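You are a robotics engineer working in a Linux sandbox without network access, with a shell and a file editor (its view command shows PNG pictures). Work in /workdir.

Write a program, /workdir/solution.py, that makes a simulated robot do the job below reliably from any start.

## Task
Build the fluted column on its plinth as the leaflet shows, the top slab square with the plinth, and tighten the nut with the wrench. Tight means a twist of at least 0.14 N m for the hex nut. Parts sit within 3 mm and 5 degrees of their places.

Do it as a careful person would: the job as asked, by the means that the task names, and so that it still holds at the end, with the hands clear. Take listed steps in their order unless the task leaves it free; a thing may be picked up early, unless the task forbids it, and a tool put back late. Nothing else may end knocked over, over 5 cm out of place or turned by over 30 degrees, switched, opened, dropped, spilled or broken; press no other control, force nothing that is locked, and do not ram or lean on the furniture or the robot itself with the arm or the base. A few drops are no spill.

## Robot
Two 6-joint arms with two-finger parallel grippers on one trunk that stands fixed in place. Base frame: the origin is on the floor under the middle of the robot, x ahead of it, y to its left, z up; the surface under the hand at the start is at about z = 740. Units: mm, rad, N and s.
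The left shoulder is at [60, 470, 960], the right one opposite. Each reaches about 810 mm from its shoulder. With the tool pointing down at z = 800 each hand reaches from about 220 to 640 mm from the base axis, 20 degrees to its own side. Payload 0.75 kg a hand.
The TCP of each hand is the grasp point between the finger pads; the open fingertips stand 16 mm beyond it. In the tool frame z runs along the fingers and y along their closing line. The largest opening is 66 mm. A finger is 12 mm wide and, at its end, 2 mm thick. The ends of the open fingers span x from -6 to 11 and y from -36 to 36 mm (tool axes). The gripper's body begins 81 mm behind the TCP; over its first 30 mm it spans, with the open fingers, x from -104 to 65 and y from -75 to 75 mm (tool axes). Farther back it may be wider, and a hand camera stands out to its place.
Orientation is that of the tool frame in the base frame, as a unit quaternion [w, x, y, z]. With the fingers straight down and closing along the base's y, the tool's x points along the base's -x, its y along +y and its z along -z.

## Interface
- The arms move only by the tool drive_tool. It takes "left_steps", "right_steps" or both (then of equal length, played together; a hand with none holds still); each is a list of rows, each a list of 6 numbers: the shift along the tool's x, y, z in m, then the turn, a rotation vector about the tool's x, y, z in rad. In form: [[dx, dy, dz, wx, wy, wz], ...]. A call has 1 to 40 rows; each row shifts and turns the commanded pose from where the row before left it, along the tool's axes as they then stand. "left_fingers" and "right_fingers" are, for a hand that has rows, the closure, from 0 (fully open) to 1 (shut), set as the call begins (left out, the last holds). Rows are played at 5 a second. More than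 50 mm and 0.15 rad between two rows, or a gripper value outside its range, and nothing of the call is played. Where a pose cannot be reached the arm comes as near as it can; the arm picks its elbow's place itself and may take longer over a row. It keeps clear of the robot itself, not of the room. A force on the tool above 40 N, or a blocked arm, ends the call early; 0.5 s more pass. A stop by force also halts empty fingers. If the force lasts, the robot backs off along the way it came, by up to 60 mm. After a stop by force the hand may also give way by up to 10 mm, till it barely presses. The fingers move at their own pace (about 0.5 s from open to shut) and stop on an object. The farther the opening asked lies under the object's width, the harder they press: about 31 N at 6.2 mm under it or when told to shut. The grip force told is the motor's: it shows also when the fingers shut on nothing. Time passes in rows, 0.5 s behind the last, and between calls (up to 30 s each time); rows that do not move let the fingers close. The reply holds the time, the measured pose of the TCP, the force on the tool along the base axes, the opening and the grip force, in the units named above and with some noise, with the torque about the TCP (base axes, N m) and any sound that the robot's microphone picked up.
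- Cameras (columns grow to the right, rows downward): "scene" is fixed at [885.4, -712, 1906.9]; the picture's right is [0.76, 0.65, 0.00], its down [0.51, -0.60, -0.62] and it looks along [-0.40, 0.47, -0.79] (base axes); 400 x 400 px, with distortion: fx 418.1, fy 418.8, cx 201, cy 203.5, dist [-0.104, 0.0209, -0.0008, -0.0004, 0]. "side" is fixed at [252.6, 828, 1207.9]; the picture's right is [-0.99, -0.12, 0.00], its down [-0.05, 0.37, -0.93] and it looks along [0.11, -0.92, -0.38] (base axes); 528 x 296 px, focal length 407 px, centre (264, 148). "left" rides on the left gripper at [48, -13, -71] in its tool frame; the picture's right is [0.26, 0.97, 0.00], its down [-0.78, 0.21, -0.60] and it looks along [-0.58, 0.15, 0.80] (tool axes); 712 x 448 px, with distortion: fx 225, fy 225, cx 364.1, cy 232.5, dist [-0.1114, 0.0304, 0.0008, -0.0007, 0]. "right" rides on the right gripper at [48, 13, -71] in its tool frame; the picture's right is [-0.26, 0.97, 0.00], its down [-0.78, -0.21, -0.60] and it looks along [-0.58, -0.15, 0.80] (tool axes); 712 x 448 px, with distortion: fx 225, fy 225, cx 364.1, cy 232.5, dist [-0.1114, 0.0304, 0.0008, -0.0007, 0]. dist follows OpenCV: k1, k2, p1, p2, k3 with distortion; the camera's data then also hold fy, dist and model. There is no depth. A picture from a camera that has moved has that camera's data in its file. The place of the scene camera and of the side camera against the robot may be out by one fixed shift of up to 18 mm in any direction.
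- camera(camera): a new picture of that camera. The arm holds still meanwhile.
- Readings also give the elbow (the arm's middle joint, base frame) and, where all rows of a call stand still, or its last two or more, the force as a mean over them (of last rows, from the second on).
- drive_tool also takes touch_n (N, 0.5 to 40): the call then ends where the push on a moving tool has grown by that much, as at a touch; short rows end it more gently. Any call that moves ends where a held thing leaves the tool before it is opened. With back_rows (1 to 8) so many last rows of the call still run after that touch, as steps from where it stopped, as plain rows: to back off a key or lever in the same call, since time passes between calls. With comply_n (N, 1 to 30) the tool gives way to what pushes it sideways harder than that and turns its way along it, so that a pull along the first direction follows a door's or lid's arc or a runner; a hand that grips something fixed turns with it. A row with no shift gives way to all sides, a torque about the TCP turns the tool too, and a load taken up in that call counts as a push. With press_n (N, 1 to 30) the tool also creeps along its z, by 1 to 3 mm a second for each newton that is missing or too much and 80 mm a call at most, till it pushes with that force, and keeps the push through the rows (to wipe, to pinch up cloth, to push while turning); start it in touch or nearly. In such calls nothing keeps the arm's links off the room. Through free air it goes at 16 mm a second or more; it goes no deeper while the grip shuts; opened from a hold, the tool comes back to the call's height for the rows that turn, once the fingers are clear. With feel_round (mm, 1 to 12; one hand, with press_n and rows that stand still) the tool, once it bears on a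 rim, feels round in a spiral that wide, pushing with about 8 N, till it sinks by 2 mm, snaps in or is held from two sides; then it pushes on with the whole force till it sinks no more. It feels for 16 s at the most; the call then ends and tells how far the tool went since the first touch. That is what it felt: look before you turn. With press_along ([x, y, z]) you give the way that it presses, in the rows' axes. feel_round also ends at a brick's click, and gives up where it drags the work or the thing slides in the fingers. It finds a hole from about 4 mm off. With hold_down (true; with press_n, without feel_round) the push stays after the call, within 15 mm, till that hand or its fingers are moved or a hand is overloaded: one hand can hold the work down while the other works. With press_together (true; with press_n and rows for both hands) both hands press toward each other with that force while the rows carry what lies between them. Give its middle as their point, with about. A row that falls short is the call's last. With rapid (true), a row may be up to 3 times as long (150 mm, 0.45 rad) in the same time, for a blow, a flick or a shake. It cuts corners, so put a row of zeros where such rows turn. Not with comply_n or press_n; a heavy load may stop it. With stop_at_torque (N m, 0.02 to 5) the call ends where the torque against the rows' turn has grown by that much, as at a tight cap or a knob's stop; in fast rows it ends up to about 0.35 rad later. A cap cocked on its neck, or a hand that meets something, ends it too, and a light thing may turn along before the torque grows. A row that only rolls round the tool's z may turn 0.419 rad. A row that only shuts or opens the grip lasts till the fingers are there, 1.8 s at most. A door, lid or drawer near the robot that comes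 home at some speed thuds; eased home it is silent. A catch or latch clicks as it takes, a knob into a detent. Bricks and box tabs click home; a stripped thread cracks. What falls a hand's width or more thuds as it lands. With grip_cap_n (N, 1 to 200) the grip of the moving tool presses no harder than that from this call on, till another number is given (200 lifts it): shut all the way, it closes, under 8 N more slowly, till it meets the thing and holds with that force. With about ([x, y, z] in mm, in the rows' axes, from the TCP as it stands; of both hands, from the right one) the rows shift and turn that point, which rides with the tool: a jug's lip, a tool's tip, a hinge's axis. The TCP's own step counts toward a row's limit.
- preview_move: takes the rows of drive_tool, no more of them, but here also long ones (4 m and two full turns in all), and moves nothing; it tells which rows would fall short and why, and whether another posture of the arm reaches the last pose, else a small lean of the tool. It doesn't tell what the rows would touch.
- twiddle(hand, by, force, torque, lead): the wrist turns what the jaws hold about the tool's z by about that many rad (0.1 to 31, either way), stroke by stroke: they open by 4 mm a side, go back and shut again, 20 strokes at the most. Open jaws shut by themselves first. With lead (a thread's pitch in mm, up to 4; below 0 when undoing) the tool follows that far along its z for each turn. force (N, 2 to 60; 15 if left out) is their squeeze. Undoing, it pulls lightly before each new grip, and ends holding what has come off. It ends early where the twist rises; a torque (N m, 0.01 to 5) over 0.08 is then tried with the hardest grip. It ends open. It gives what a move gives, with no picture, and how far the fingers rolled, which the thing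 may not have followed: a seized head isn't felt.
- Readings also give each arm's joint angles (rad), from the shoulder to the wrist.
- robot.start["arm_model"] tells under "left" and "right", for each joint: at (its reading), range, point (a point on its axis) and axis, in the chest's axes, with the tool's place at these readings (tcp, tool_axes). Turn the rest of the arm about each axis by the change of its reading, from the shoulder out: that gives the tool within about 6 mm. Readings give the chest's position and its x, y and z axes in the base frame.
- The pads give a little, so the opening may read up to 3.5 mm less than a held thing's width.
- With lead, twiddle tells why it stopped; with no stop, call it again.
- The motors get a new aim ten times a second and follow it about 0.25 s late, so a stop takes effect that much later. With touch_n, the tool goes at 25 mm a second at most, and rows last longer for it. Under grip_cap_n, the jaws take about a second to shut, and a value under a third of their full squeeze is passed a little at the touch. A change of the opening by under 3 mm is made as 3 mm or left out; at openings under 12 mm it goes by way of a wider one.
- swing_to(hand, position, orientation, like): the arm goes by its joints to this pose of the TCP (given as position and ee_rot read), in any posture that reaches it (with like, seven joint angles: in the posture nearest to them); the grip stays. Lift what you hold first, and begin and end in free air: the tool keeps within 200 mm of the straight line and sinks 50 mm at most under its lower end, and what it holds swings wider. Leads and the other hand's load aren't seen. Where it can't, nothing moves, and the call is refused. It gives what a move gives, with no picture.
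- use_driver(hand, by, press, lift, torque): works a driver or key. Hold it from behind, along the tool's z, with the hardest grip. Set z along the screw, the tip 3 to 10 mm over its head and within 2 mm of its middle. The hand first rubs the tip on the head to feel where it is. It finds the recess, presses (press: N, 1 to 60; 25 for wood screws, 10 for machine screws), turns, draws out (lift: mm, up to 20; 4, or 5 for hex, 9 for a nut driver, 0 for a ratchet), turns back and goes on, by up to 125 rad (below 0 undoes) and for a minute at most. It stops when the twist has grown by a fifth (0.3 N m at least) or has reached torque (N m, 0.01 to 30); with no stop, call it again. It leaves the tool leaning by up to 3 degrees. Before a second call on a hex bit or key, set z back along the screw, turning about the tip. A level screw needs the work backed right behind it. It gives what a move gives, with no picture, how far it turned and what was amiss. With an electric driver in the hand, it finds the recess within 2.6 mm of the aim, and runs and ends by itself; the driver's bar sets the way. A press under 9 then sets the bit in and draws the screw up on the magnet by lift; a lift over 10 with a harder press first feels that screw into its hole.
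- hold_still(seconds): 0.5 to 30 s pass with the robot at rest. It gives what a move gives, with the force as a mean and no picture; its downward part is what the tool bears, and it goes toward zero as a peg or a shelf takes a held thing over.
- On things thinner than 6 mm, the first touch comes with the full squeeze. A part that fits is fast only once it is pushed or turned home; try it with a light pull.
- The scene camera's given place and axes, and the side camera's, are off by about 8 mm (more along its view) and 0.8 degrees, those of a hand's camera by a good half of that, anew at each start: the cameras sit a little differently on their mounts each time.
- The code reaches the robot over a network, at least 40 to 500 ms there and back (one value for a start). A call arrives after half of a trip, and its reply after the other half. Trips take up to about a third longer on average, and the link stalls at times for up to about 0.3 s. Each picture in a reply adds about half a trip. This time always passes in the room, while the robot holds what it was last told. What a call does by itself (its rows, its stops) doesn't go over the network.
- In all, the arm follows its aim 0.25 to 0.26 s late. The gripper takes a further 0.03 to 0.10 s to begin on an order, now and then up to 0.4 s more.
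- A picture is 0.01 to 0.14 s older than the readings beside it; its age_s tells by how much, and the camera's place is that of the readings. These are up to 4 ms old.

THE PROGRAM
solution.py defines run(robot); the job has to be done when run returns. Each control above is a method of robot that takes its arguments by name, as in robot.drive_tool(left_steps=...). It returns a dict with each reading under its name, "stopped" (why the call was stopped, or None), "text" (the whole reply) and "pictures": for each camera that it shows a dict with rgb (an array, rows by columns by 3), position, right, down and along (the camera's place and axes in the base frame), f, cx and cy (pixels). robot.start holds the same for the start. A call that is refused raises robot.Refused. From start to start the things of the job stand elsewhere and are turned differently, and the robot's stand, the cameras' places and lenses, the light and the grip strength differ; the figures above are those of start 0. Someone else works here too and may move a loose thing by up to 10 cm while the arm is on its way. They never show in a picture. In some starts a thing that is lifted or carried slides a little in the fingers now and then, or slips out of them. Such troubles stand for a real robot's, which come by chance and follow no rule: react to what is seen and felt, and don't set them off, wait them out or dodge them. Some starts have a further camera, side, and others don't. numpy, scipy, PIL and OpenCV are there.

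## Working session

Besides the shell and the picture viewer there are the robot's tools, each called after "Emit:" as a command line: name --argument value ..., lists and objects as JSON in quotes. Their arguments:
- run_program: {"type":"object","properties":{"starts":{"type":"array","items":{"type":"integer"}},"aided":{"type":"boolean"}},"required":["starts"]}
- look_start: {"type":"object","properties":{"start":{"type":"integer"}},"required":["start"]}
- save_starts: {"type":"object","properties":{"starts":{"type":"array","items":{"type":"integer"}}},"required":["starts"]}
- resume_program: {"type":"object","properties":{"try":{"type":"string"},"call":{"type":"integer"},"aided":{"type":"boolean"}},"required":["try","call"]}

Start 0 reads:
t: 0.0
left_position: [329.3, 129.8, 1013.7]
left_ee_rot: [-0.003, 0.001, 1.0, 0.005]
left_contact_force: [0.3, -0.7, 0.5]
left_wrist_torque: [0.03, 0.0, -0.03]
left_width: 65.9
left_finger_force: 0.1
left_joint angles: [0.901, 0.269, 0.0, 1.368, 0.0, 1.517, 0.899]
left_elbow: [145.0, 363.0, 1233.1]
right_position: [326.7, -135.8, 1019.0]
right_ee_rot: [-0.004, -0.001, 1.0, -0.004]
right_contact_force: [-0.3, 1.3, -0.1]
right_wrist_torque: [-0.03, 0.03, 0.01]
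right_width: 65.9
right_finger_force: 0.1
right_joint angles: [0.897, 0.244, 0.0, 1.386, 0.0, 1.524, 0.895]
right_elbow: [141.1, -368.0, 1236.8]
chest position: [-0.1, -0.0, 960.1]
chest axes: [[1.0, -0.0002, 0.0], [0.0002, 1.0, 0.0], [0.0, 0.0, 1.0]]
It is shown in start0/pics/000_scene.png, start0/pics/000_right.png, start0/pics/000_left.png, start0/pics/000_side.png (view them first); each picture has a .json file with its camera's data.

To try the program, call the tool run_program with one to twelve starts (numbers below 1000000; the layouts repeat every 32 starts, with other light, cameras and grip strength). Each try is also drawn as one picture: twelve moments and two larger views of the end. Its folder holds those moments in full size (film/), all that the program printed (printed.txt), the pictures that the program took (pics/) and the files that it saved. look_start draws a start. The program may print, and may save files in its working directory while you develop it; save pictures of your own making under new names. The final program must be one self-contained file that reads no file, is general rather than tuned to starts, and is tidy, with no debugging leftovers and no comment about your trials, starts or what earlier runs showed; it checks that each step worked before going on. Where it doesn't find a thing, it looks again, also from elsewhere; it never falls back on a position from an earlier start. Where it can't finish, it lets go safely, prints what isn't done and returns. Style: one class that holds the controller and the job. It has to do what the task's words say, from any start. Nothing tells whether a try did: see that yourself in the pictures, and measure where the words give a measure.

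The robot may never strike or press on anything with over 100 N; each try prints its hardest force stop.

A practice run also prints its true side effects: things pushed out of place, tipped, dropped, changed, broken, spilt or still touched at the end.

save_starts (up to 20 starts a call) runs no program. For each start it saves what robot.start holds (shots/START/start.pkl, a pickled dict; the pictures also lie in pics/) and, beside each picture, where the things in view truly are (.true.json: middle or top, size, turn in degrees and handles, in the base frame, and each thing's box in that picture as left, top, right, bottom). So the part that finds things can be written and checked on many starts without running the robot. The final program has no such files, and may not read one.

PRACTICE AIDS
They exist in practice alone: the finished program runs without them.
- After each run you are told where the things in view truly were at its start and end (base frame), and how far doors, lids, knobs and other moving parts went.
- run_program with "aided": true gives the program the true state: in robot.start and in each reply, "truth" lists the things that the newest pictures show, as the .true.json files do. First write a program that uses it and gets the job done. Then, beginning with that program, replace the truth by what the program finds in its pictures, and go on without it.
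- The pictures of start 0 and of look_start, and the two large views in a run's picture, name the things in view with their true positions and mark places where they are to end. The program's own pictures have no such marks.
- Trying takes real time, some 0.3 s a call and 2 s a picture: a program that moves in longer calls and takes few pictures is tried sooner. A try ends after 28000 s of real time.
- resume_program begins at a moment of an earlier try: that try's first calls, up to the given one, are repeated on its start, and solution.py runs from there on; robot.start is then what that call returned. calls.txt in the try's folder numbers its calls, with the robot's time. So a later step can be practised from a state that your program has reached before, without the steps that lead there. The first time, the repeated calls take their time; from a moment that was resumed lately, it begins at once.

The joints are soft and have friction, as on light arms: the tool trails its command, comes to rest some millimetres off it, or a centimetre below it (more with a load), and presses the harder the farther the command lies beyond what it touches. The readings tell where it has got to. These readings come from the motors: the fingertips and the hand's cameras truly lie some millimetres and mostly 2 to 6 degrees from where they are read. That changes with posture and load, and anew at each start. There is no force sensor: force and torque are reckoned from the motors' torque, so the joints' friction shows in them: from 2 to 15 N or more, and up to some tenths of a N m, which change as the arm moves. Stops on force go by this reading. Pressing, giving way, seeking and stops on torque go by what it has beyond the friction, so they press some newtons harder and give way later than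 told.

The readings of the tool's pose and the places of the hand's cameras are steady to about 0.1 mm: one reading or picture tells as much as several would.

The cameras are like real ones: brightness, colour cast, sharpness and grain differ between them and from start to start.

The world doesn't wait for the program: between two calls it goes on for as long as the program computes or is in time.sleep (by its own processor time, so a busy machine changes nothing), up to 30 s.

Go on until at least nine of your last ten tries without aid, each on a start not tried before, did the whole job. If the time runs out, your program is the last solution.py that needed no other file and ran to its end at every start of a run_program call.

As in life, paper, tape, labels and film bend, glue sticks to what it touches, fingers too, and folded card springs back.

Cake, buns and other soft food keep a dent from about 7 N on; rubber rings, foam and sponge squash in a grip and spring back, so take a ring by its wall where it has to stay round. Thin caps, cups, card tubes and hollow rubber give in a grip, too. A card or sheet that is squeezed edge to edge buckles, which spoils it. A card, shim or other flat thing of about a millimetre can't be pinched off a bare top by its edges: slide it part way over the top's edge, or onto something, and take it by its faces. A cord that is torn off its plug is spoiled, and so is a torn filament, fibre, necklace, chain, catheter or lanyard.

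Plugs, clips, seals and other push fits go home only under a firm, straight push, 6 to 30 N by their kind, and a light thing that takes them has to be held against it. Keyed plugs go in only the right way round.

```bash
cd /workdir; ls -laR . | head -50; cat start0/pics/*.json; nproc; python3 -V
```

```text
.:
total 16
drwxr-xr-x  4 agent agent 4096 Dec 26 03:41 .
drwxr-xr-x 22 root  root  4096 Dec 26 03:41 ..
drwxr-xr-x  2 agent agent 4096 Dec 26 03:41 pics
drwxr-xr-x  3 agent agent 4096 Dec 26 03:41 start0

./pics:
total 8
drwxr-xr-x 2 agent agent 4096 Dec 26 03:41 .
drwxr-xr-x 4 agent agent 4096 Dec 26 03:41 ..

./start0:
total 12
drwxr-xr-x 3 agent agent 4096 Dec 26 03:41 .
drwxr-xr-x 4 agent agent 4096 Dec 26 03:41 ..
drwxr-xr-x 2 agent agent 4096 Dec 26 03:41 pics

./start0/pics:
total 1388
drwxr-xr-x 2 agent agent   4096 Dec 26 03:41 .
drwxr-xr-x 3 agent agent   4096 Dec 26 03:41 ..
-rw-r--r-- 1 agent agent    275 Jan  1  1970 000_left.json
-rw-r--r-- 1 agent agent 438608 Jan  1  1970 000_left.png
-rw-r--r-- 1 agent agent    276 Jan  1  1970 000_right.json
-rw-r--r-- 1 agent agent 447603 Jan  1  1970 000_right.png
-rw-r--r-- 1 agent agent    271 Jan  1  1970 000_scene.json
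-rw-r--r-- 1 agent agent 262818 Jan  1  1970 000_scene.png
-rw-r--r-- 1 agent agent    195 Jan  1  1970 000_side.json
-rw-r--r-- 1 agent agent 237253 Jan  1  1970 000_side.png
{"position": [282.2, 116.0, 1085.4], "right": [-0.2554, 0.9668, 0.0114], "down": [0.7793, 0.1988, 0.5943], "along": [0.5723, 0.1606, -0.8042], "f": 225.0, "cx": 364.1, "cy": 232.5, "fy": 225.0, "dist": [-0.1114, 0.0304, 0.0008, -0.0007, 0], "model": "radial", "age_s": 0.021}{"position": [278.9, -122.3, 1089.9], "right": [0.2535, 0.9673, -0.0103], "down": [0.7801, -0.1982, 0.5935], "along": [0.572, -0.1584, -0.8048], "f": 225.0, "cx": 364.1, "cy": 232.5, "fy": 225.0, "dist": [-0.1114, 0.0304, 0.0008, -0.0007, 0], "model": "radial", "age_s": 0.04}{"position": [885.4, -712.0, 1906.9], "right": [0.7596, 0.6504, 0.0], "down": [0.511, -0.5967, -0.6188], "along": [-0.4025, 0.47, -0.7856], "f": 418.1, "cx": 201.0, "cy": 203.5, "fy": 418.8, "dist": [-0.104, 0.0209, -0.0008, -0.0004, 0], "model": "radial", "age_s": 0.09}{"position": [252.6, 828.0, 1207.9], "right": [-0.9924, -0.123, 0.0], "down": [-0.0464, 0.3745, -0.9261], "along": [0.1139, -0.919, -0.3774], "f": 406.6, "cx": 264.0, "cy": 148.0, "age_s": 0.085}2
Python 3.13.15
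```

View /workdir/start0/pics/000_scene.png

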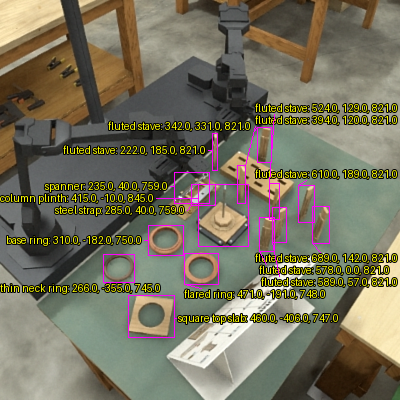

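View /workdir/start0/pics/000_right.png

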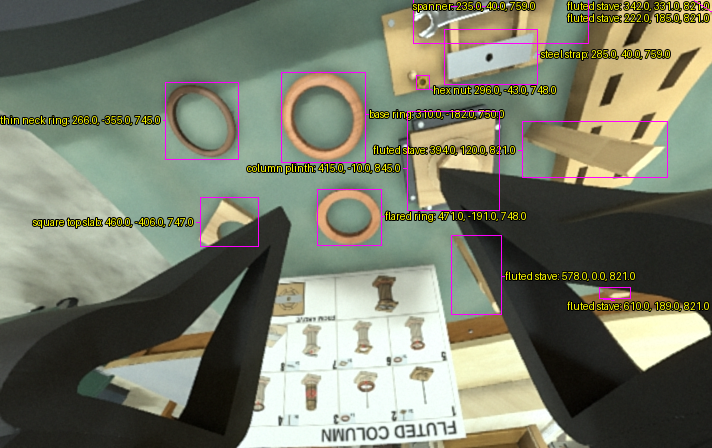

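View /workdir/start0/pics/000_left.png

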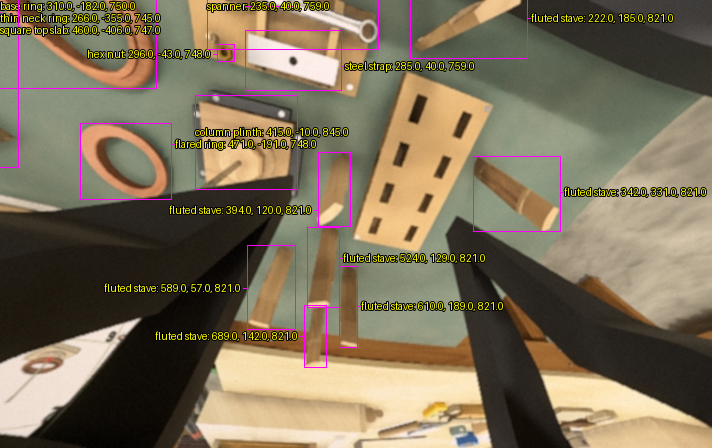

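View /workdir/start0/pics/000_side.png

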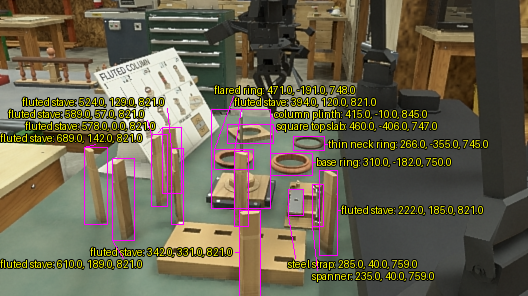

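Emit:
save_starts --starts '[0,1,2,3,4,5,6,7,8,9,10,11,12,13,14,15]'

```text
shots/0: start.pkl, pics/000_scene.true.json, pics/000_right.true.json, pics/000_left.true.json, pics/000_side.true.json
shots/1: start.pkl, pics/000_scene.true.json, pics/000_right.true.json, pics/000_left.true.json, pics/000_side.true.json
shots/2: start.pkl, pics/000_scene.true.json, pics/000_right.true.json, pics/000_left.true.json, pics/000_side.true.json
shots/3: start.pkl, pics/000_scene.true.json, pics/000_right.true.json, pics/000_left.true.json, pics/000_side.true.json
shots/4: start.pkl, pics/000_scene.true.json, pics/000_right.true.json, pics/000_left.true.json, pics/000_side.true.json
shots/5: start.pkl, pics/000_scene.true.json, pics/000_right.true.json, pics/000_left.true.json, pics/000_side.true.json
shots/6: start.pkl, pics/000_scene.true.json, pics/000_right.true.json, pics/000_left.true.json, pics/000_side.true.json
shots/7: start.pkl, pics/000_scene.true.json, pics/000_right.true.json, pics/000_left.true.json, pics/000_side.true.json
shots/8: start.pkl, pics/000_scene.true.json, pics/000_right.true.json, pics/000_left.true.json, pics/000_side.true.json
shots/9: start.pkl, pics/000_scene.true.json, pics/000_right.true.json, pics/000_left.true.json, pics/000_side.true.json
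shots/10: start.pkl, pics/000_scene.true.json, pics/000_right.true.json, pics/000_left.true.json, pics/000_side.true.json
shots/11: start.pkl, pics/000_scene.true.json, pics/000_right.true.json, pics/000_left.true.json, pics/000_side.true.json
shots/12: start.pkl, pics/000_scene.true.json, pics/000_right.true.json, pics/000_left.true.json, pics/000_side.true.json
shots/13: start.pkl, pics/000_scene.true.json, pics/000_right.true.json, pics/000_left.true.json, pics/000_side.true.json
shots/14: start.pkl, pics/000_scene.true.json, pics/000_right.true.json, pics/000_left.true.json, pics/000_side.true.json
shots/15: start.pkl, pics/000_scene.true.json, pics/000_right.true.json, pics/000_left.true.json, pics/000_side.true.json
```

Emit:
save_starts --starts '[16,17,18,19,20,21,22,23,24,25,26,27,28,29,30,31]'

```text
shots/16: start.pkl, pics/000_scene.true.json, pics/000_right.true.json, pics/000_left.true.json, pics/000_side.true.json
shots/17: start.pkl, pics/000_scene.true.json, pics/000_right.true.json, pics/000_left.true.json, pics/000_side.true.json
shots/18: start.pkl, pics/000_scene.true.json, pics/000_right.true.json, pics/000_left.true.json, pics/000_side.true.json
shots/19: start.pkl, pics/000_scene.true.json, pics/000_right.true.json, pics/000_left.true.json, pics/000_side.true.json
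shots/20: start.pkl, pics/000_scene.true.json, pics/000_right.true.json, pics/000_left.true.json, pics/000_side.true.json
shots/21: start.pkl, pics/000_scene.true.json, pics/000_right.true.json, pics/000_left.true.json, pics/000_side.true.json
shots/22: start.pkl, pics/000_scene.true.json, pics/000_right.true.json, pics/000_left.true.json, pics/000_side.true.json
shots/23: start.pkl, pics/000_scene.true.json, pics/000_right.true.json, pics/000_left.true.json, pics/000_side.true.json
shots/24: start.pkl, pics/000_scene.true.json, pics/000_right.true.json, pics/000_left.true.json, pics/000_side.true.json
shots/25: start.pkl, pics/000_scene.true.json, pics/000_right.true.json, pics/000_left.true.json, pics/000_side.true.json
shots/26: start.pkl, pics/000_scene.true.json, pics/000_right.true.json, pics/000_left.true.json, pics/000_side.true.json
shots/27: start.pkl, pics/000_scene.true.json, pics/000_right.true.json, pics/000_left.true.json, pics/000_side.true.json
shots/28: start.pkl, pics/000_scene.true.json, pics/000_right.true.json, pics/000_left.true.json, pics/000_side.true.json
shots/29: start.pkl, pics/000_scene.true.json, pics/000_right.true.json, pics/000_left.true.json, pics/000_side.true.json
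shots/30: start.pkl, pics/000_scene.true.json, pics/000_right.true.json, pics/000_left.true.json, pics/000_side.true.json
shots/31: start.pkl, pics/000_scene.true.json, pics/000_right.true.json, pics/000_left.true.json, pics/000_side.true.json
```

```bash
cd /workdir; ls -R shots/0; cat shots/0/pics/000_scene.true.json; echo; python3 -c "
import pickle,pprint
s=pickle.load(open('shots/0/start.pkl','rb'))
for k,v in s.items():
    if k=='pictures':
        for c,p in v.items(): print(c,{a:(b if a!='rgb' else b.shape) for a,b in p.items()})
    else: print(k,':',v)
"; pip list 2>/dev/null; free -g
```

```text
shots/0:
pics
start.pkl

shots/0/pics:
000_left.json
000_left.png
000_left.true.json
000_right.json
000_right.png
000_right.true.json
000_scene.json
000_scene.png
000_scene.true.json
000_side.json
000_side.png
000_side.true.json
{"time_s": 0.0, "things": [{"name": "fluted stave", "centre": [342.0, 331.0, 821.0], "size": [13.0, 32.0, 162.0], "yaw": -73.0, "tilt": 0, "foot_top_z": [740.0, 902.0], "box": [257, 127, 271, 162]}, {"name": "fluted stave", "centre": [689.0, 142.0, 821.0], "size": [13.0, 32.0, 162.0], "yaw": -128.0, "tilt": 0, "foot_top_z": [740.0, 902.0], "box": [312, 206, 329, 243]}, {"name": "fluted stave", "centre": [610.0, 189.0, 821.0], "size": [13.0, 32.0, 162.0], "yaw": -12.0, "tilt": 0, "foot_top_z": [740.0, 902.0], "box": [298, 185, 314, 222]}, {"name": "fluted stave", "centre": [578.0, 0.0, 821.0], "size": [13.0, 32.0, 162.0], "yaw": -69.0, "tilt": 0, "foot_top_z": [740.0, 902.0], "box": [259, 217, 274, 251]}, {"name": "fluted stave", "centre": [394.0, 120.0, 821.0], "size": [13.0, 32.0, 162.0], "yaw": 58.0, "tilt": 0, "foot_top_z": [740.0, 902.0], "box": [237, 165, 245, 203]}, {"name": "fluted stave", "centre": [589.0, 57.0, 821.0], "size": [13.0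, 32.0, 162.0], "yaw": -12.0, "tilt": 0, "foot_top_z": [740.0, 902.0], "box": [272, 207, 286, 242]}, {"name": "fluted stave", "centre": [524.0, 129.0, 821.0], "size": [13.0, 32.0, 162.0], "yaw": 25.0, "tilt": 0, "foot_top_z": [740.0, 902.0], "box": [269, 183, 279, 219]}, {"name": "fluted stave", "centre": [222.0, 185.0, 821.0], "size": [13.0, 32.0, 162.0], "yaw": -141.0, "tilt": 0, "foot_top_z": [740.0, 902.0], "box": [212, 133, 217, 170]}, {"name": "base ring", "centre": [310.0, -182.0, 750.0], "size": [115.0, 115.0, 20.0], "yaw": 168.0, "tilt": 0, "foot_top_z": [740.0, 760.0], "box": [148, 225, 183, 255]}, {"name": "thin neck ring", "centre": [266.0, -355.0, 745.0], "size": [98.0, 98.0, 10.0], "yaw": -161.0, "tilt": 0, "foot_top_z": [740.0, 750.0], "box": [103, 254, 134, 282]}, {"name": "flared ring", "centre": [471.0, -191.0, 748.0], "size": [110.0, 110.0, 16.0], "yaw": -154.0, "tilt": 0, "foot_top_z": [740.0, 756.0], "box": [184, 253, 218, 284]}, {"name": "square top slab", "centre": [460.0, -406.0, 747.0], "size": [114.0, 114.0, 14.0], "yaw": 33.0, "tilt": 0, "foot_top_z": [740.0, 754.0], "box": [128, 295, 174, 337]}, {"name": "steel strap", "centre": [285.0, 40.0, 759.0], "size": [104.0, 28.0, 5.0], "yaw": -90.0, "tilt": 0, "foot_top_z": [757.0, 762.0], "box": [191, 184, 215, 205]}, {"name": "hex nut", "centre": [296.0, -43.0, 748.0], "size": [13.0, 15.0, 6.0], "yaw": -85.0, "tilt": 0, "foot_top_z": [745.0, 751.0]}, {"name": "spanner", "centre": [235.0, 40.0, 759.0], "size": [174.0, 30.0, 9.0], "yaw": -90.0, "tilt": 2, "foot_top_z": [754.0, 764.0], "handles": [[234.0, 39.0, 759.0]], "box": [174, 172, 209, 203]}, {"name": "column plinth", "centre": [415.0, -10.0, 845.0], "size": [120.0, 120.0, 210.0], "yaw": -90.0, "tilt": 0, "foot_top_z": [740.0, 949.0], "box": [198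, 184, 248, 246]}]}
stopped : None
text : t: 0.0
left_position: [329.3, 129.8, 1013.7]
left_ee_rot: [-0.003, 0.001, 1.0, 0.005]
left_contact_force: [0.3, -0.7, 0.5]
left_wrist_torque: [0.03, 0.0, -0.03]
left_width: 65.9
left_finger_force: 0.1
left_joint angles: [0.901, 0.269, 0.0, 1.368, 0.0, 1.517, 0.899]
left_elbow: [145.0, 363.0, 1233.1]
right_position: [326.7, -135.8, 1019.0]
right_ee_rot: [-0.004, -0.001, 1.0, -0.004]
right_contact_force: [-0.3, 1.3, -0.1]
right_wrist_torque: [-0.03, 0.03, 0.01]
right_width: 65.9
right_finger_force: 0.1
right_joint angles: [0.897, 0.244, 0.0, 1.386, 0.0, 1.524, 0.895]
right_elbow: [141.1, -368.0, 1236.8]
chest position: [-0.1, -0.0, 960.1]
chest axes: [[1.0, -0.0002, 0.0], [0.0002, 1.0, 0.0], [0.0, 0.0, 1.0]]
t : 0.0
left_position : [329.3, 129.8, 1013.7]
left_ee_rot : [-0.003, 0.001, 1.0, 0.005]
left_contact_force : [0.3, -0.7, 0.5]
left_wrist_torque : [0.03, 0.0, -0.03]
left_width : 65.9
left_finger_force : 0.1
left_joint angles : [0.901, 0.269, 0.0, 1.368, 0.0, 1.517, 0.899]
left_elbow : [145.0, 363.0, 1233.1]
right_position : [326.7, -135.8, 1019.0]
right_ee_rot : [-0.004, -0.001, 1.0, -0.004]
right_contact_force : [-0.3, 1.3, -0.1]
right_wrist_torque : [-0.03, 0.03, 0.01]
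right_width : 65.9
right_finger_force : 0.1
right_joint angles : [0.897, 0.244, 0.0, 1.386, 0.0, 1.524, 0.895]
right_elbow : [141.1, -368.0, 1236.8]
chest position : [-0.1, -0.0, 960.1]
chest axes : [[1.0, -0.0002, 0.0], [0.0002, 1.0, 0.0], [0.0, 0.0, 1.0]]
scene {'position': array([ 885.4, -712. , 1906.9]), 'right': array([0.7596, 0.6504, 0.    ]), 'down': array([ 0.511 , -0.5967, -0.6188]), 'along': array([-0.4025,  0.47  , -0.7856]), 'f': 418.1, 'cx': 201.0, 'cy': 203.5, 'fy': 418.8, 'dist': array([-0.104 ,  0.0209, -0.0008, -0.0004,  0.    ]), 'model': 'radial', 'age_s': 0.09, 'rgb': (400, 400, 3)}
right {'position': array([ 278.9, -122.3, 1089.9]), 'right': array([ 0.2535,  0.9673, -0.0103]), 'down': array([ 0.7801, -0.1982,  0.5935]), 'along': array([ 0.572 , -0.1584, -0.8048]), 'f': 225.0, 'cx': 364.1, 'cy': 232.5, 'fy': 225.0, 'dist': array([-0.1114,  0.0304,  0.0008, -0.0007,  0.    ]), 'model': 'radial', 'age_s': 0.04, 'rgb': (448, 712, 3)}
left {'position': array([ 282.2,  116. , 1085.4]), 'right': array([-0.2554,  0.9668,  0.0114]), 'down': array([0.7793, 0.1988, 0.5943]), 'along': array([ 0.5723,  0.1606, -0.8042]), 'f': 225.0, 'cx': 364.1, 'cy': 232.5, 'fy': 225.0, 'dist': array([-0.1114,  0.0304,  0.0008, -0.0007,  0.    ]), 'model': 'radial', 'age_s': 0.021, 'rgb': (448, 712, 3)}
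side {'position': array([ 252.6,  828. , 1207.9]), 'right': array([-0.9924, -0.123 ,  0.    ]), 'down': array([-0.0464,  0.3745, -0.9261]), 'along': array([ 0.1139, -0.919 , -0.3774]), 'f': 406.6, 'cx': 264.0, 'cy': 148.0, 'age_s': 0.085, 'rgb': (296, 528, 3)}
arm_model : {'left': {'at': [0.90129, 0.26843, 0.0, 1.36869, -0.00052, 1.51687, 0.89884], 'range': [[-3.05433, 3.05433], [-1.81514, 1.22173], [0.0, 0.0], [0.03491, 3.10669], [-3.05433, 3.05433], [-1.8326, 2.19911], [-3.05433, 3.05433]], 'point': [[60.0, 470.0, -48.0], [60.0, 470.0, 0.0], [60.0, 470.0, 0.0], [145.0, 362.6, 273.5], [268.8, 206.1, 260.3], [330.8, 127.9, 253.6], [330.0, 128.9, 148.9]], 'axis': [[0.0, 0.0, -1.0], [0.7841, 0.6206, 0.0], [0.0, 0.0, 0.0], [0.7841, 0.6206, 0.0], [-0.6193, 0.7824, 0.0661], [0.7841, 0.6206, 0.0005], [0.0072, -0.0099, 0.9999]], 'slides': [False, False, False, False, False, False, False], 'tcp': [329.4, 129.9, 53.9], 'tool_axes': [[-1.0, 0.0016, 0.0064], [0.0016, 1.0, 0.0099], [-0.0064, 0.0099, -0.9999]]}, 'right': {'at': [0.8971, 0.24522, 0.0, 1.38492, 0.00035, 1.52367, 0.89466], 'range': [[-3.05433, 3.05433], [-1.81514, 1.22173], [0.0, 0.0], [0.03491, 3.10669], [-3.05433, 3.05433], [-1.8326, 2.19911], [-3.05433, 3.05433]], 'point': [[60.0, -470.0, -48.1], [60.0, -470.0, 0.0], [60.0, -470.0, 0.0], [141.5, -367.9, 276.6], [266.0, -211.9, 264.7], [328.3, -133.9, 258.8], [327.5, -134.9, 154.0]], 'axis': [[0.0, 0.0, 1.0], [-0.7815, 0.6239, 0.0], [0.0, 0.0, 0.0], [-0.7815, 0.6239, 0.0], [0.6228, 0.7801, -0.0594], [-0.7815, 0.624, 0.0003], [-0.0079, -0.0095, -0.9999]], 'slides': [False, False, False, False, False, False, False], 'tcp': [326.8, -135.8, 59.0], 'tool_axes': [[-1.0, -0.0016, 0.0071], [-0.0017, 1.0, -0.0095], [-0.0071, -0.0095, -0.9999]]}}
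               total        used        free      shared  buff/cache   available
Mem:               3           0           3           0           0           3
Swap:              0           0           0
```

```bash
cd /workdir; python3 -c "
import numpy, scipy, cv2, PIL; print(numpy.__version__, scipy.__version__, cv2.__version__, PIL.__version__)
import pkgutil; print([m.name for m in pkgutil.iter_modules() if 'site-packages' in str(m.module_finder)])
"; which gcc g++ cc
mkdir -p v; cat > up.py <<'E'
import sys,cv2
# up.py in out scale [x0 y0 x1 y1]
a=sys.argv
im=cv2.imread(a[1]); s=float(a[3])
if len(a)>4:
    x0,y0,x1,y1=map(int,a[4:8]); im=im[y0:y1,x0:x1]
cv2.imwrite(a[2],cv2.resize(im,None,fx=s,fy=s,interpolation=cv2.INTER_CUBIC))
E
python3 up.py shots/0/pics/000_right.png v/a.png 2; python3 up.py shots/0/pics/000_side.png v/b.png 3;  python3 up.py shots/0/pics/000_scene.png v/c.png 3
python3 - <<'E'
import json,glob
for s in range(32):
    t={}
    for c in ['scene','left','right','side']:
        try: d=json.load(open(f'shots/{s}/pics/000_{c}.true.json'))
        except Exception as e: print(s,'no',c); continue
        for th in d['things']: t[(th['name'],tuple(th['centre']))]=th
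    st=[th for th in t.values() if th['name']=='fluted stave']
    print(s,len(st),st[0]['size'],' '.join('(%d,%d)'%(th['centre'][0],th['centre'][1]) for th in st))
    print('    ',' '.join('%s(%d,%d,%d|%d)'%(th['name'].split()[-2][:4]+th['name'].split()[-1][:4] if ' ' in th['name'] else th['name'],*th['centre'],th['yaw']) for th in t.values() if th['name']!='fluted stave'))
E
```

```text
2.3.5 1.16.1 4.12.0 12.3.0
['OpenGL', 'PIL', 'absl', 'etils', 'fsspec', 'glfw', 'importlib_resources', 'mujoco', 'numpy', 'scipy', 'typing_extensions', 'zipp']
0 8 [13.0, 32.0, 162.0] (342,331) (689,142) (610,189) (578,0) (394,120) (589,57) (524,129) (222,185)
     basering(310,-182,750|168) neckring(266,-355,745|-161) flarring(471,-191,748|-154) topslab(460,-406,747|33) steestra(285,40,759|-90) hexnut(296,-43,748|-85) spanner(235,40,759|-90) coluplin(415,-10,845|-90)
1 8 [13.0, 32.0, 162.0] (395,399) (306,589) (271,489) (656,388) (536,362) (470,341) (237,201) (272,423)
     basering(332,-4,750|112) neckring(331,-181,745|73) flarring(557,42,748|64) topslab(511,-167,747|7) steestra(335,294,759|-91) hexnut(346,194,753|-90) spanner(285,290,759|-90) coluplin(465,240,845|-90)
2 8 [13.0, 32.0, 162.0] (208,210) (215,306) (335,132) (324,341) (389,361) (570,278) (414,101) (632,147)
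     basering(237,-181,750|160) neckring(261,-366,745|56) flarring(472,-202,748|103) topslab(424,-360,747|-109) steestra(519,-31,742|72) hexnut(294,-43,748|-88) coluplin(415,-10,845|-90) spanner(235,40,759|-90)
3 8 [13.0, 32.0, 162.0] (231,298) (628,293) (423,470) (522,181) (202,364) (446,221) (582,3) (333,432)
     basering(298,-71,750|-162) neckring(280,-293,745|-64) flarring(506,-105,748|-153) topslab(475,-356,747|-6) steestra(355,222,742|139) hexnut(290,59,748|-94) coluplin(415,90,845|-90) spanner(235,140,759|-90)
4 8 [13.0, 32.0, 162.0] (526,84) (418,340) (425,5) (637,103) (336,15) (635,52) (547,349) (366,127)
     basering(414,-229,750|-102) neckring(351,-346,748|88) flarring(632,-233,748|63) topslab(624,-417,747|89) steestra(364,-306,742|139) hexnut(427,-94,748|-94) spanner(385,-10,759|-90) coluplin(565,-60,845|-90)
5 8 [13.0, 32.0, 162.0] (348,50) (303,59) (477,331) (499,50) (215,178) (398,-182) (567,122) (549,-136)
     basering(261,-228,750|-102) neckring(310,-439,745|-81) flarring(514,-242,748|-75) topslab(457,-464,747|2) steestra(368,-294,742|-100) hexnut(290,-89,748|-69) spanner(235,-10,759|-90) coluplin(415,-60,845|-90)
6 8 [13.0, 32.0, 162.0] (500,107) (426,345) (665,-8) (652,326) (781,202) (639,104) (310,252) (629,49)
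     basering(332,-220,750|137) neckring(352,-402,745|-102) flarring(549,-193,748|-143) topslab(505,-377,747|-164) steestra(519,-228,758|-120) hexnut(388,-28,748|-80) spanner(335,40,759|-90) coluplin(515,-10,845|-90)
7 8 [13.0, 32.0, 162.0] (519,163) (205,219) (518,396) (537,27) (511,77) (513,344) (277,43) (334,332)
     basering(240,-177,750|-102) neckring(293,-384,745|-10) flarring(473,-205,748|-109) topslab(479,-460,747|84) steestra(487,-170,758|-109) hexnut(286,-55,760|-99) coluplin(415,-10,845|-90) spanner(235,40,759|-90)
8 8 [13.0, 32.0, 162.0] (598,137) (233,-5) (306,372) (375,191) (445,183) (419,443) (591,86) (493,200)
     basering(288,-129,750|121) neckring(328,-280,745|-90) flarring(484,-159,748|142) topslab(481,-340,747|-174) steestra(371,136,755|6) hexnut(345,16,748|-86) spanner(285,90,759|-90) coluplin(465,40,845|-90)
9 8 [13.0, 32.0, 162.0] (247,45) (270,366) (382,420) (674,276) (454,130) (339,383) (587,141) (257,230)
     basering(290,-119,750|-107) neckring(333,-335,745|-169) flarring(458,-133,748|-22) topslab(480,-358,747|72) steestra(493,-106,758|28) hexnut(329,22,748|-92) spanner(285,90,759|-90) coluplin(465,40,845|-90)
10 8 [13.0, 32.0, 162.0] (555,174) (340,151) (260,332) (389,185) (256,250) (604,260) (583,35) (606,-66)
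     basering(311,-131,750|115) neckring(313,-359,745|34) flarring(493,-137,748|15) topslab(477,-317,747|164) steestra(402,-116,742|-66) hexnut(325,15,748|-101) spanner(285,90,759|-90) coluplin(465,40,845|-90)
11 8 [13.0, 32.0, 162.0] (420,427) (591,97) (646,360) (443,164) (316,-112) (282,233) (333,379) (438,137)
     basering(296,-157,750|7) neckring(308,-331,745|-132) flarring(467,-186,748|-10) topslab(494,-388,747|138) steestra(585,-41,742|124) hexnut(343,6,748|-95) spanner(295,94,759|-90) coluplin(465,40,845|-90)
12 8 [13.0, 32.0, 162.0] (686,200) (483,433) (401,404) (520,328) (320,79) (210,290) (557,-45) (282,217)
     basering(247,-139,750|88) neckring(297,-348,745|12) flarring(417,-61,748|-26) topslab(459,-265,747|66) steestra(340,-102,742|92) hexnut(283,143,748|-111) coluplin(415,90,845|-90) spanner(235,140,759|-90)
13 8 [13.0, 32.0, 162.0] (645,225) (455,154) (268,354) (589,89) (263,293) (599,140) (582,21) (501,157)
     basering(332,-173,750|19) neckring(338,-399,745|-77) flarring(481,-161,748|-176) topslab(510,-393,747|-79) steestra(350,147,756|-99) hexnut(331,16,748|-81) spanner(285,90,759|-90) coluplin(465,40,845|-90)
14 8 [13.0, 32.0, 162.0] (545,402) (253,339) (598,151) (404,421) (240,216) (600,271) (231,-11) (312,419)
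     basering(318,-132,750|-71) neckring(370,-331,745|161) flarring(489,-135,748|46) topslab(538,-342,747|-74) steestra(573,-20,742|-108) hexnut(327,85,748|-107) spanner(285,90,759|-90) coluplin(465,40,845|-90)
15 8 [13.0, 32.0, 162.0] (411,386) (372,63) (566,94) (614,26) (491,120) (293,262) (262,160) (268,213)
     basering(294,-168,750|-2) neckring(392,-382,745|60) flarring(496,-177,748|-50) topslab(588,-369,747|19) steestra(602,248,742|82) hexnut(343,-14,748|-89) spanner(292,41,759|-89) coluplin(465,-10,845|-90)
16 8 [13.0, 32.0, 162.0] (572,18) (480,409) (387,449) (329,163) (381,173) (439,147) (583,108) (268,206)
     basering(308,-109,750|-88) neckring(340,-312,745|137) flarring(505,-117,748|140) topslab(506,-332,747|-99) steestra(446,-183,742|164) hexnut(338,98,748|-66) spanner(285,90,759|-90) coluplin(465,40,845|-90)
17 8 [13.0, 32.0, 162.0] (410,232) (598,348) (500,174) (641,174) (236,303) (484,231) (383,448) (305,450)
     basering(341,-92,750|14) neckring(348,-346,745|49) flarring(537,-97,748|88) topslab(531,-238,747|177) steestra(579,154,742|76) hexnut(338,56,752|-106) spanner(292,123,759|-88) coluplin(465,90,845|-90)
18 8 [13.0, 32.0, 162.0] (297,380) (638,178) (609,386) (721,191) (561,35) (535,361) (254,251) (412,379)
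     basering(301,-126,750|-98) neckring(307,-296,745|-15) flarring(504,-138,748|-177) topslab(525,-301,747|-159) steestra(413,-87,742|3) hexnut(335,93,748|-92) spanner(285,90,759|-90) coluplin(465,40,845|-90)
19 8 [13.0, 32.0, 162.0] (315,219) (284,157) (536,117) (679,328) (280,-181) (683,262) (492,386) (627,94)
     basering(429,-214,750|116) neckring(343,-411,745|34) flarring(610,-212,748|177) topslab(493,-404,747|-172) steestra(392,63,757|97) hexnut(390,-12,748|-91) spanner(335,40,759|-90) coluplin(515,-10,845|-90)
20 8 [13.0, 32.0, 162.0] (591,68) (334,-36) (400,23) (390,250) (275,111) (554,13) (460,34) (682,131)
     basering(294,-279,750|-73) neckring(317,-439,745|93) flarring(503,-322,748|39) topslab(480,-526,747|-39) steestra(453,-205,742|1) hexnut(335,-155,760|-90) coluplin(465,-110,845|-90) coluleaf(715,-262,873|-87)
21 8 [13.0, 32.0, 162.0] (340,217) (611,102) (218,296) (393,214) (361,-28) (458,234) (558,6) (223,412)
     basering(318,-126,750|89) neckring(283,-307,745|-146) flarring(475,-125,748|121) topslab(463,-328,747|132) steestra(571,294,742|117) hexnut(244,43,748|-86) coluplin(415,90,845|-90) spanner(252,155,759|-91)
22 8 [13.0, 32.0, 162.0] (595,362) (397,152) (760,226) (517,420) (321,203) (498,162) (394,91) (676,42)
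     basering(367,-118,750|160) neckring(437,-305,745|118) flarring(545,-137,748|75) topslab(599,-304,747|-179) steestra(617,146,742|-164) hexnut(373,-3,752|-93) spanner(335,90,759|-90) coluplin(515,40,845|-90)
23 8 [13.0, 32.0, 162.0] (418,171) (651,257) (336,391) (291,265) (357,189) (279,351) (626,107) (397,427)
     basering(350,-143,750|122) neckring(328,-347,745|-158) flarring(570,-114,748|35) topslab(562,-336,747|106) steestra(530,151,742|155) hexnut(322,-6,748|-94) spanner(303,105,759|-90) coluplin(465,40,845|-90)
24 8 [13.0, 32.0, 162.0] (472,335) (396,584) (276,448) (725,324) (349,368) (567,338) (393,352) (526,381)
     basering(273,40,750|-45) neckring(383,-132,745|-51) flarring(513,32,748|58) topslab(557,-132,747|-82) steestra(450,111,742|62) hexnut(345,223,748|-84) spanner(285,290,759|-90) coluplin(465,240,845|-90)
25 8 [13.0, 32.0, 162.0] (296,303) (463,375) (398,396) (491,172) (236,125) (616,176) (398,158) (295,423)
     basering(279,-122,750|116) neckring(303,-295,745|-35) flarring(445,-128,748|175) topslab(558,-358,747|25) steestra(582,86,742|-61) hexnut(323,17,748|-96) coluplin(465,40,845|-90) spanner(285,90,759|-90)
26 8 [13.0, 32.0, 162.0] (585,183) (360,448) (506,198) (338,233) (406,201) (492,428) (236,155) (577,302)
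     basering(288,-64,750|130) neckring(328,-338,745|-9) flarring(490,-162,748|129) topslab(495,-351,747|76) steestra(389,-81,742|58) hexnut(346,58,748|-85) spanner(285,140,759|-90) coluplin(465,90,845|-90)
27 8 [13.0, 32.0, 162.0] (419,282) (297,208) (483,73) (502,300) (343,59) (537,100) (482,-180) (634,172)
     basering(312,-209,750|-72) neckring(357,-423,745|-172) flarring(499,-327,748|-5) topslab(608,-486,747|-17) steestra(587,144,742|88) hexnut(337,-93,748|-81) spanner(285,-10,759|-90) coluplin(465,-60,845|-90)
28 8 [13.0, 32.0, 162.0] (299,427) (261,236) (367,194) (552,139) (600,247) (393,150) (456,167) (224,213)
     basering(358,-145,750|-63) neckring(304,-328,745|72) flarring(517,-161,748|171) topslab(480,-323,747|-55) steestra(620,131,742|-63) hexnut(335,-5,760|-90) spanner(285,90,759|-90) coluplin(465,40,845|-90)
29 8 [13.0, 32.0, 162.0] (655,105) (293,214) (640,37) (587,162) (316,301) (407,357) (459,180) (521,462)
     basering(371,-192,750|111) neckring(380,-360,745|3) flarring(593,-129,748|49) topslab(542,-367,747|115) steestra(417,-92,742|-14) hexnut(376,5,748|-89) spanner(335,90,759|-90) coluplin(515,40,845|-90)
30 8 [13.0, 32.0, 162.0] (292,212) (234,182) (405,407) (527,148) (658,113) (574,417) (574,28) (373,-9)
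     basering(393,-183,750|-90) neckring(379,-331,745|-52) flarring(536,-128,748|-166) topslab(612,-330,747|165) steestra(610,222,742|37) hexnut(333,10,748|-86) spanner(287,89,759|-90) coluplin(465,40,845|-90)
31 8 [13.0, 32.0, 162.0] (646,177) (398,182) (620,367) (463,144) (272,363) (630,109) (452,415) (481,180)
     basering(302,-142,750|68) neckring(329,-344,745|7) flarring(561,-176,748|155) topslab(478,-340,747|-70) steestra(493,-81,742|-18) hexnut(338,7,748|-85) coluplin(465,40,845|-90) spanner(283,94,759|-89)which: no gcc in (/usr/local/sbin:/usr/local/bin:/usr/sbin:/usr/bin:/sbin:/bin)
which: no g++ in (/usr/local/sbin:/usr/local/bin:/usr/sbin:/usr/bin:/sbin:/bin)
which: no cc in (/usr/local/sbin:/usr/local/bin:/usr/sbin:/usr/bin:/sbin:/bin)
```

View /workdir/v/a.png

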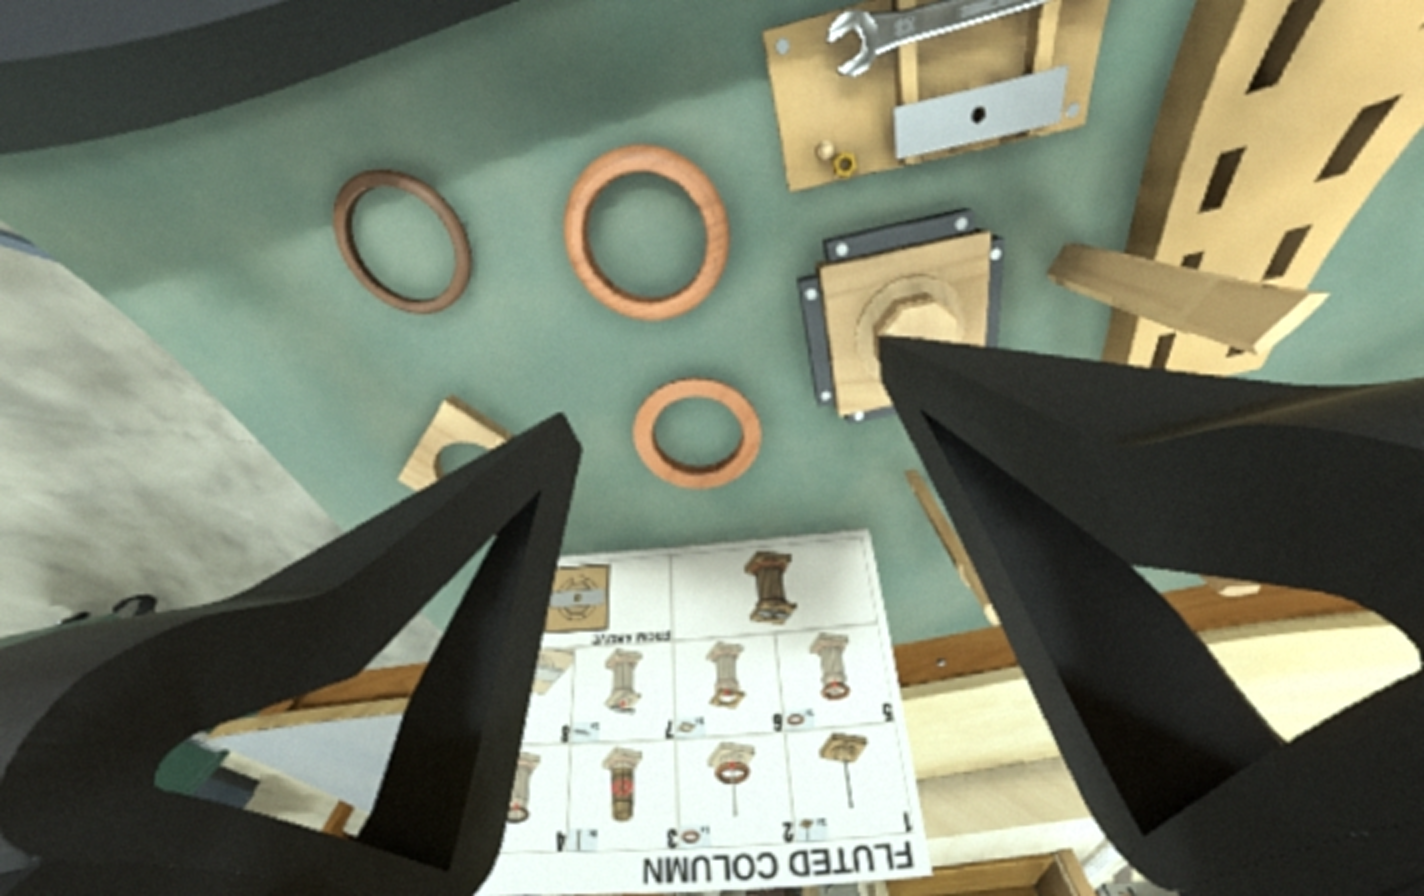

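View /workdir/v/b.png

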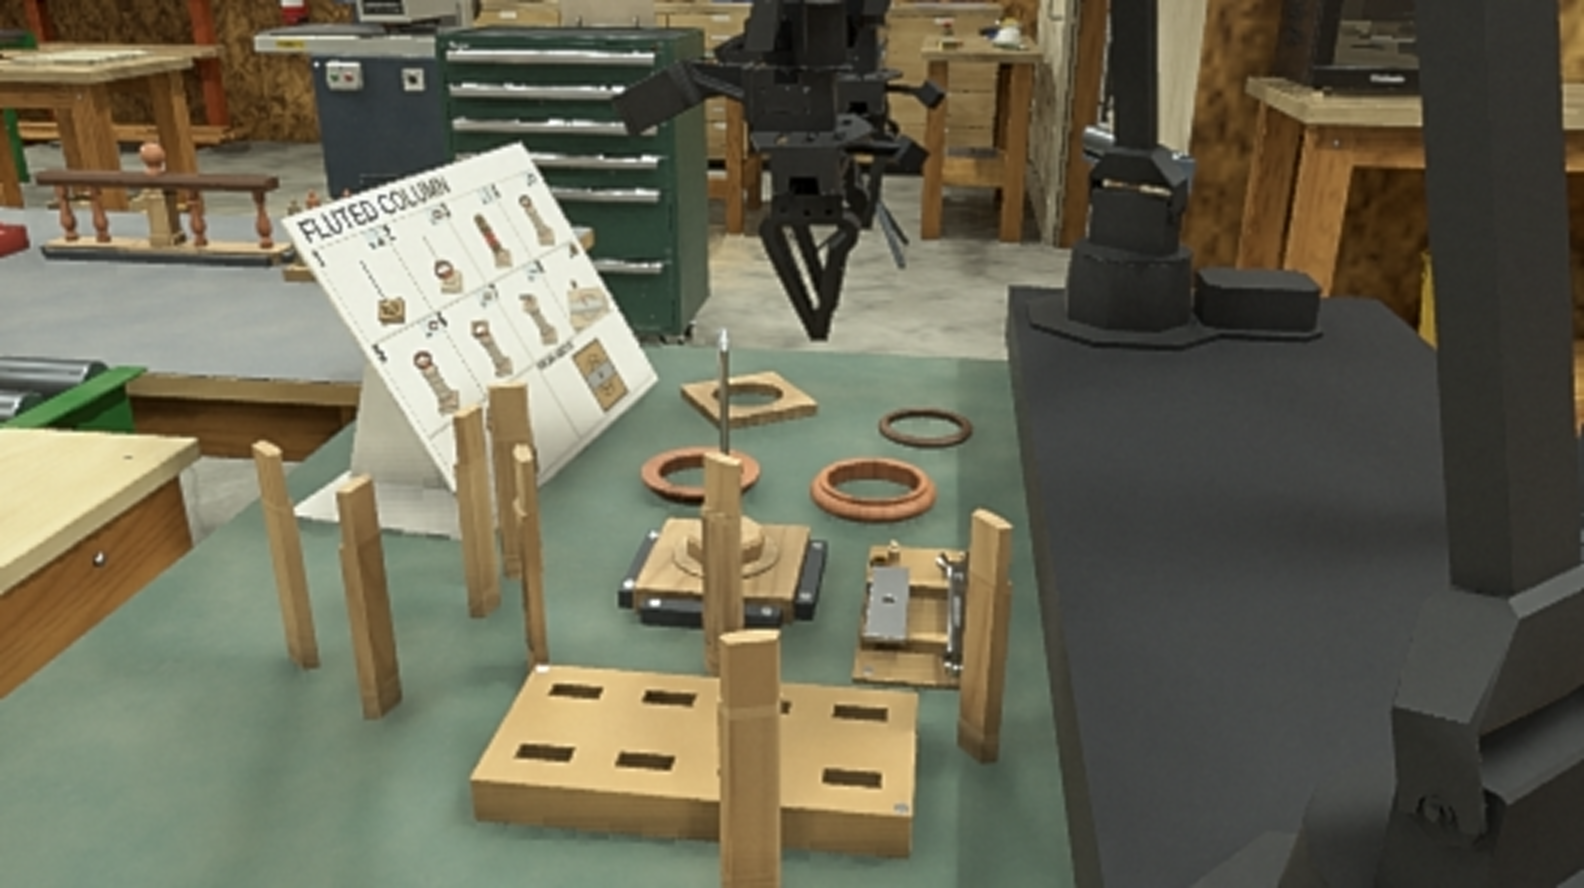

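```bash
cd /workdir; python3 - <<'E'
import cv2,numpy as np
ims=[cv2.resize(cv2.imread(f'shots/{s}/pics/000_scene.png')[80:400,40:400],None,fx=1.25,fy=1.25,interpolation=cv2.INTER_CUBIC) for s in range(1,13)]
cv2.imwrite('v/a.png',np.vstack([np.hstack(ims[i*4:i*4+4]) for i in range(3)]))
import pickle
for s in range(0,32,3):
    d=pickle.load(open(f'shots/{s}/start.pkl','rb'))
    print(s,d['left_position'],d['right_position'],d['chest position'],d['chest axes'][0])
    for c,p in d['pictures'].items(): print('   ',c,p['position'],p['f'],p['cx'],p['cy'],p.get('dist'),p['rgb'].shape) if s<7 else None
E
```

```text
0 [329.3, 129.8, 1013.7] [326.7, -135.8, 1019.0] [-0.1, -0.0, 960.1] [1.0, -0.0002, 0.0]
    scene [ 885.4 -712.  1906.9] 418.1 201.0 203.5 [-0.104   0.0209 -0.0008 -0.0004  0.    ] (400, 400, 3)
    right [ 278.9 -122.3 1089.9] 225.0 364.1 232.5 [-0.1114  0.0304  0.0008 -0.0007  0.    ] (448, 712, 3)
    left [ 282.2  116.  1085.4] 225.0 364.1 232.5 [-0.1114  0.0304  0.0008 -0.0007  0.    ] (448, 712, 3)
    side [ 252.6  828.  1207.9] 406.6 264.0 148.0 None (296, 528, 3)
3 [442.2, 352.9, 992.6] [347.9, -62.7, 960.4] [0.1, -0.1, 960.0] [1.0, 0.0, 0.0]
    scene [-310.5 -763.3 2299.9] 478.0 201.0 203.5 [-0.104   0.0209 -0.0008 -0.0004  0.    ] (400, 400, 3)
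    right [ 300.6  -48.7 1031.2] 225.0 364.1 232.5 [-0.1114  0.0304  0.0008 -0.0007  0.    ] (448, 712, 3)
    left [ 393.8  339.6 1064. ] 225.0 364.1 232.5 [-0.1114  0.0304  0.0008 -0.0007  0.    ] (448, 712, 3)
    side [  69.6  899.4 1251.3] 406.6 264.0 148.0 None (296, 528, 3)
6 [315.4, 162.3, 1080.6] [276.1, -88.7, 1078.9] [-0.0, 0.1, 959.9] [1.0, -0.0002, 0.0]
    scene [ 324.  -817.7 1402.2] 306.1 201.0 203.5 [-0.104   0.0209 -0.0008 -0.0004  0.    ] (400, 400, 3)
    right [ 228.   -75.3 1149.7] 225.0 364.1 232.5 [-0.1114  0.0304  0.0008 -0.0007  0.    ] (448, 712, 3)
    left [ 268.9  148.4 1151.9] 225.0 364.1 232.5 [-0.1114  0.0304  0.0008 -0.0007  0.    ] (448, 712, 3)
    side [  -65.8 -1523.7  1508.3] 406.6 264.0 148.0 None (296, 528, 3)
9 [311.7, 168.7, 1092.2] [322.9, -145.0, 1007.1] [-0.1, -0.0, 960.1] [1.0, -0.0002, 0.0]
12 [373.7, 188.1, 989.5] [336.9, -108.3, 995.5] [0.1, 0.1, 959.8] [1.0, 0.0, 0.0]
15 [432.0, 270.2, 1019.2] [283.9, -57.9, 1066.0] [0.0, -0.0, 960.1] [1.0, 0.0, 0.0]
18 [362.6, 300.8, 1055.5] [351.0, -42.5, 960.0] [-0.0, 0.0, 959.9] [1.0, -0.0002, 0.0]
21 [347.5, 233.1, 1042.2] [347.9, -63.2, 960.4] [0.2, 0.0, 959.8] [1.0, 0.0, 0.0]
24 [325.1, 387.3, 1023.7] [353.6, 4.3, 959.0] [0.1, 0.0, 960.1] [1.0, 0.0, 0.0]
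27 [309.4, 172.1, 1071.8] [274.9, -91.3, 1067.1] [0.1, 0.1, 960.0] [1.0, -0.0002, 0.0]
30 [322.9, 145.1, 1005.4] [342.1, -92.6, 1011.4] [0.1, -0.2, 960.1] [1.0, 0.0, 0.0]
```

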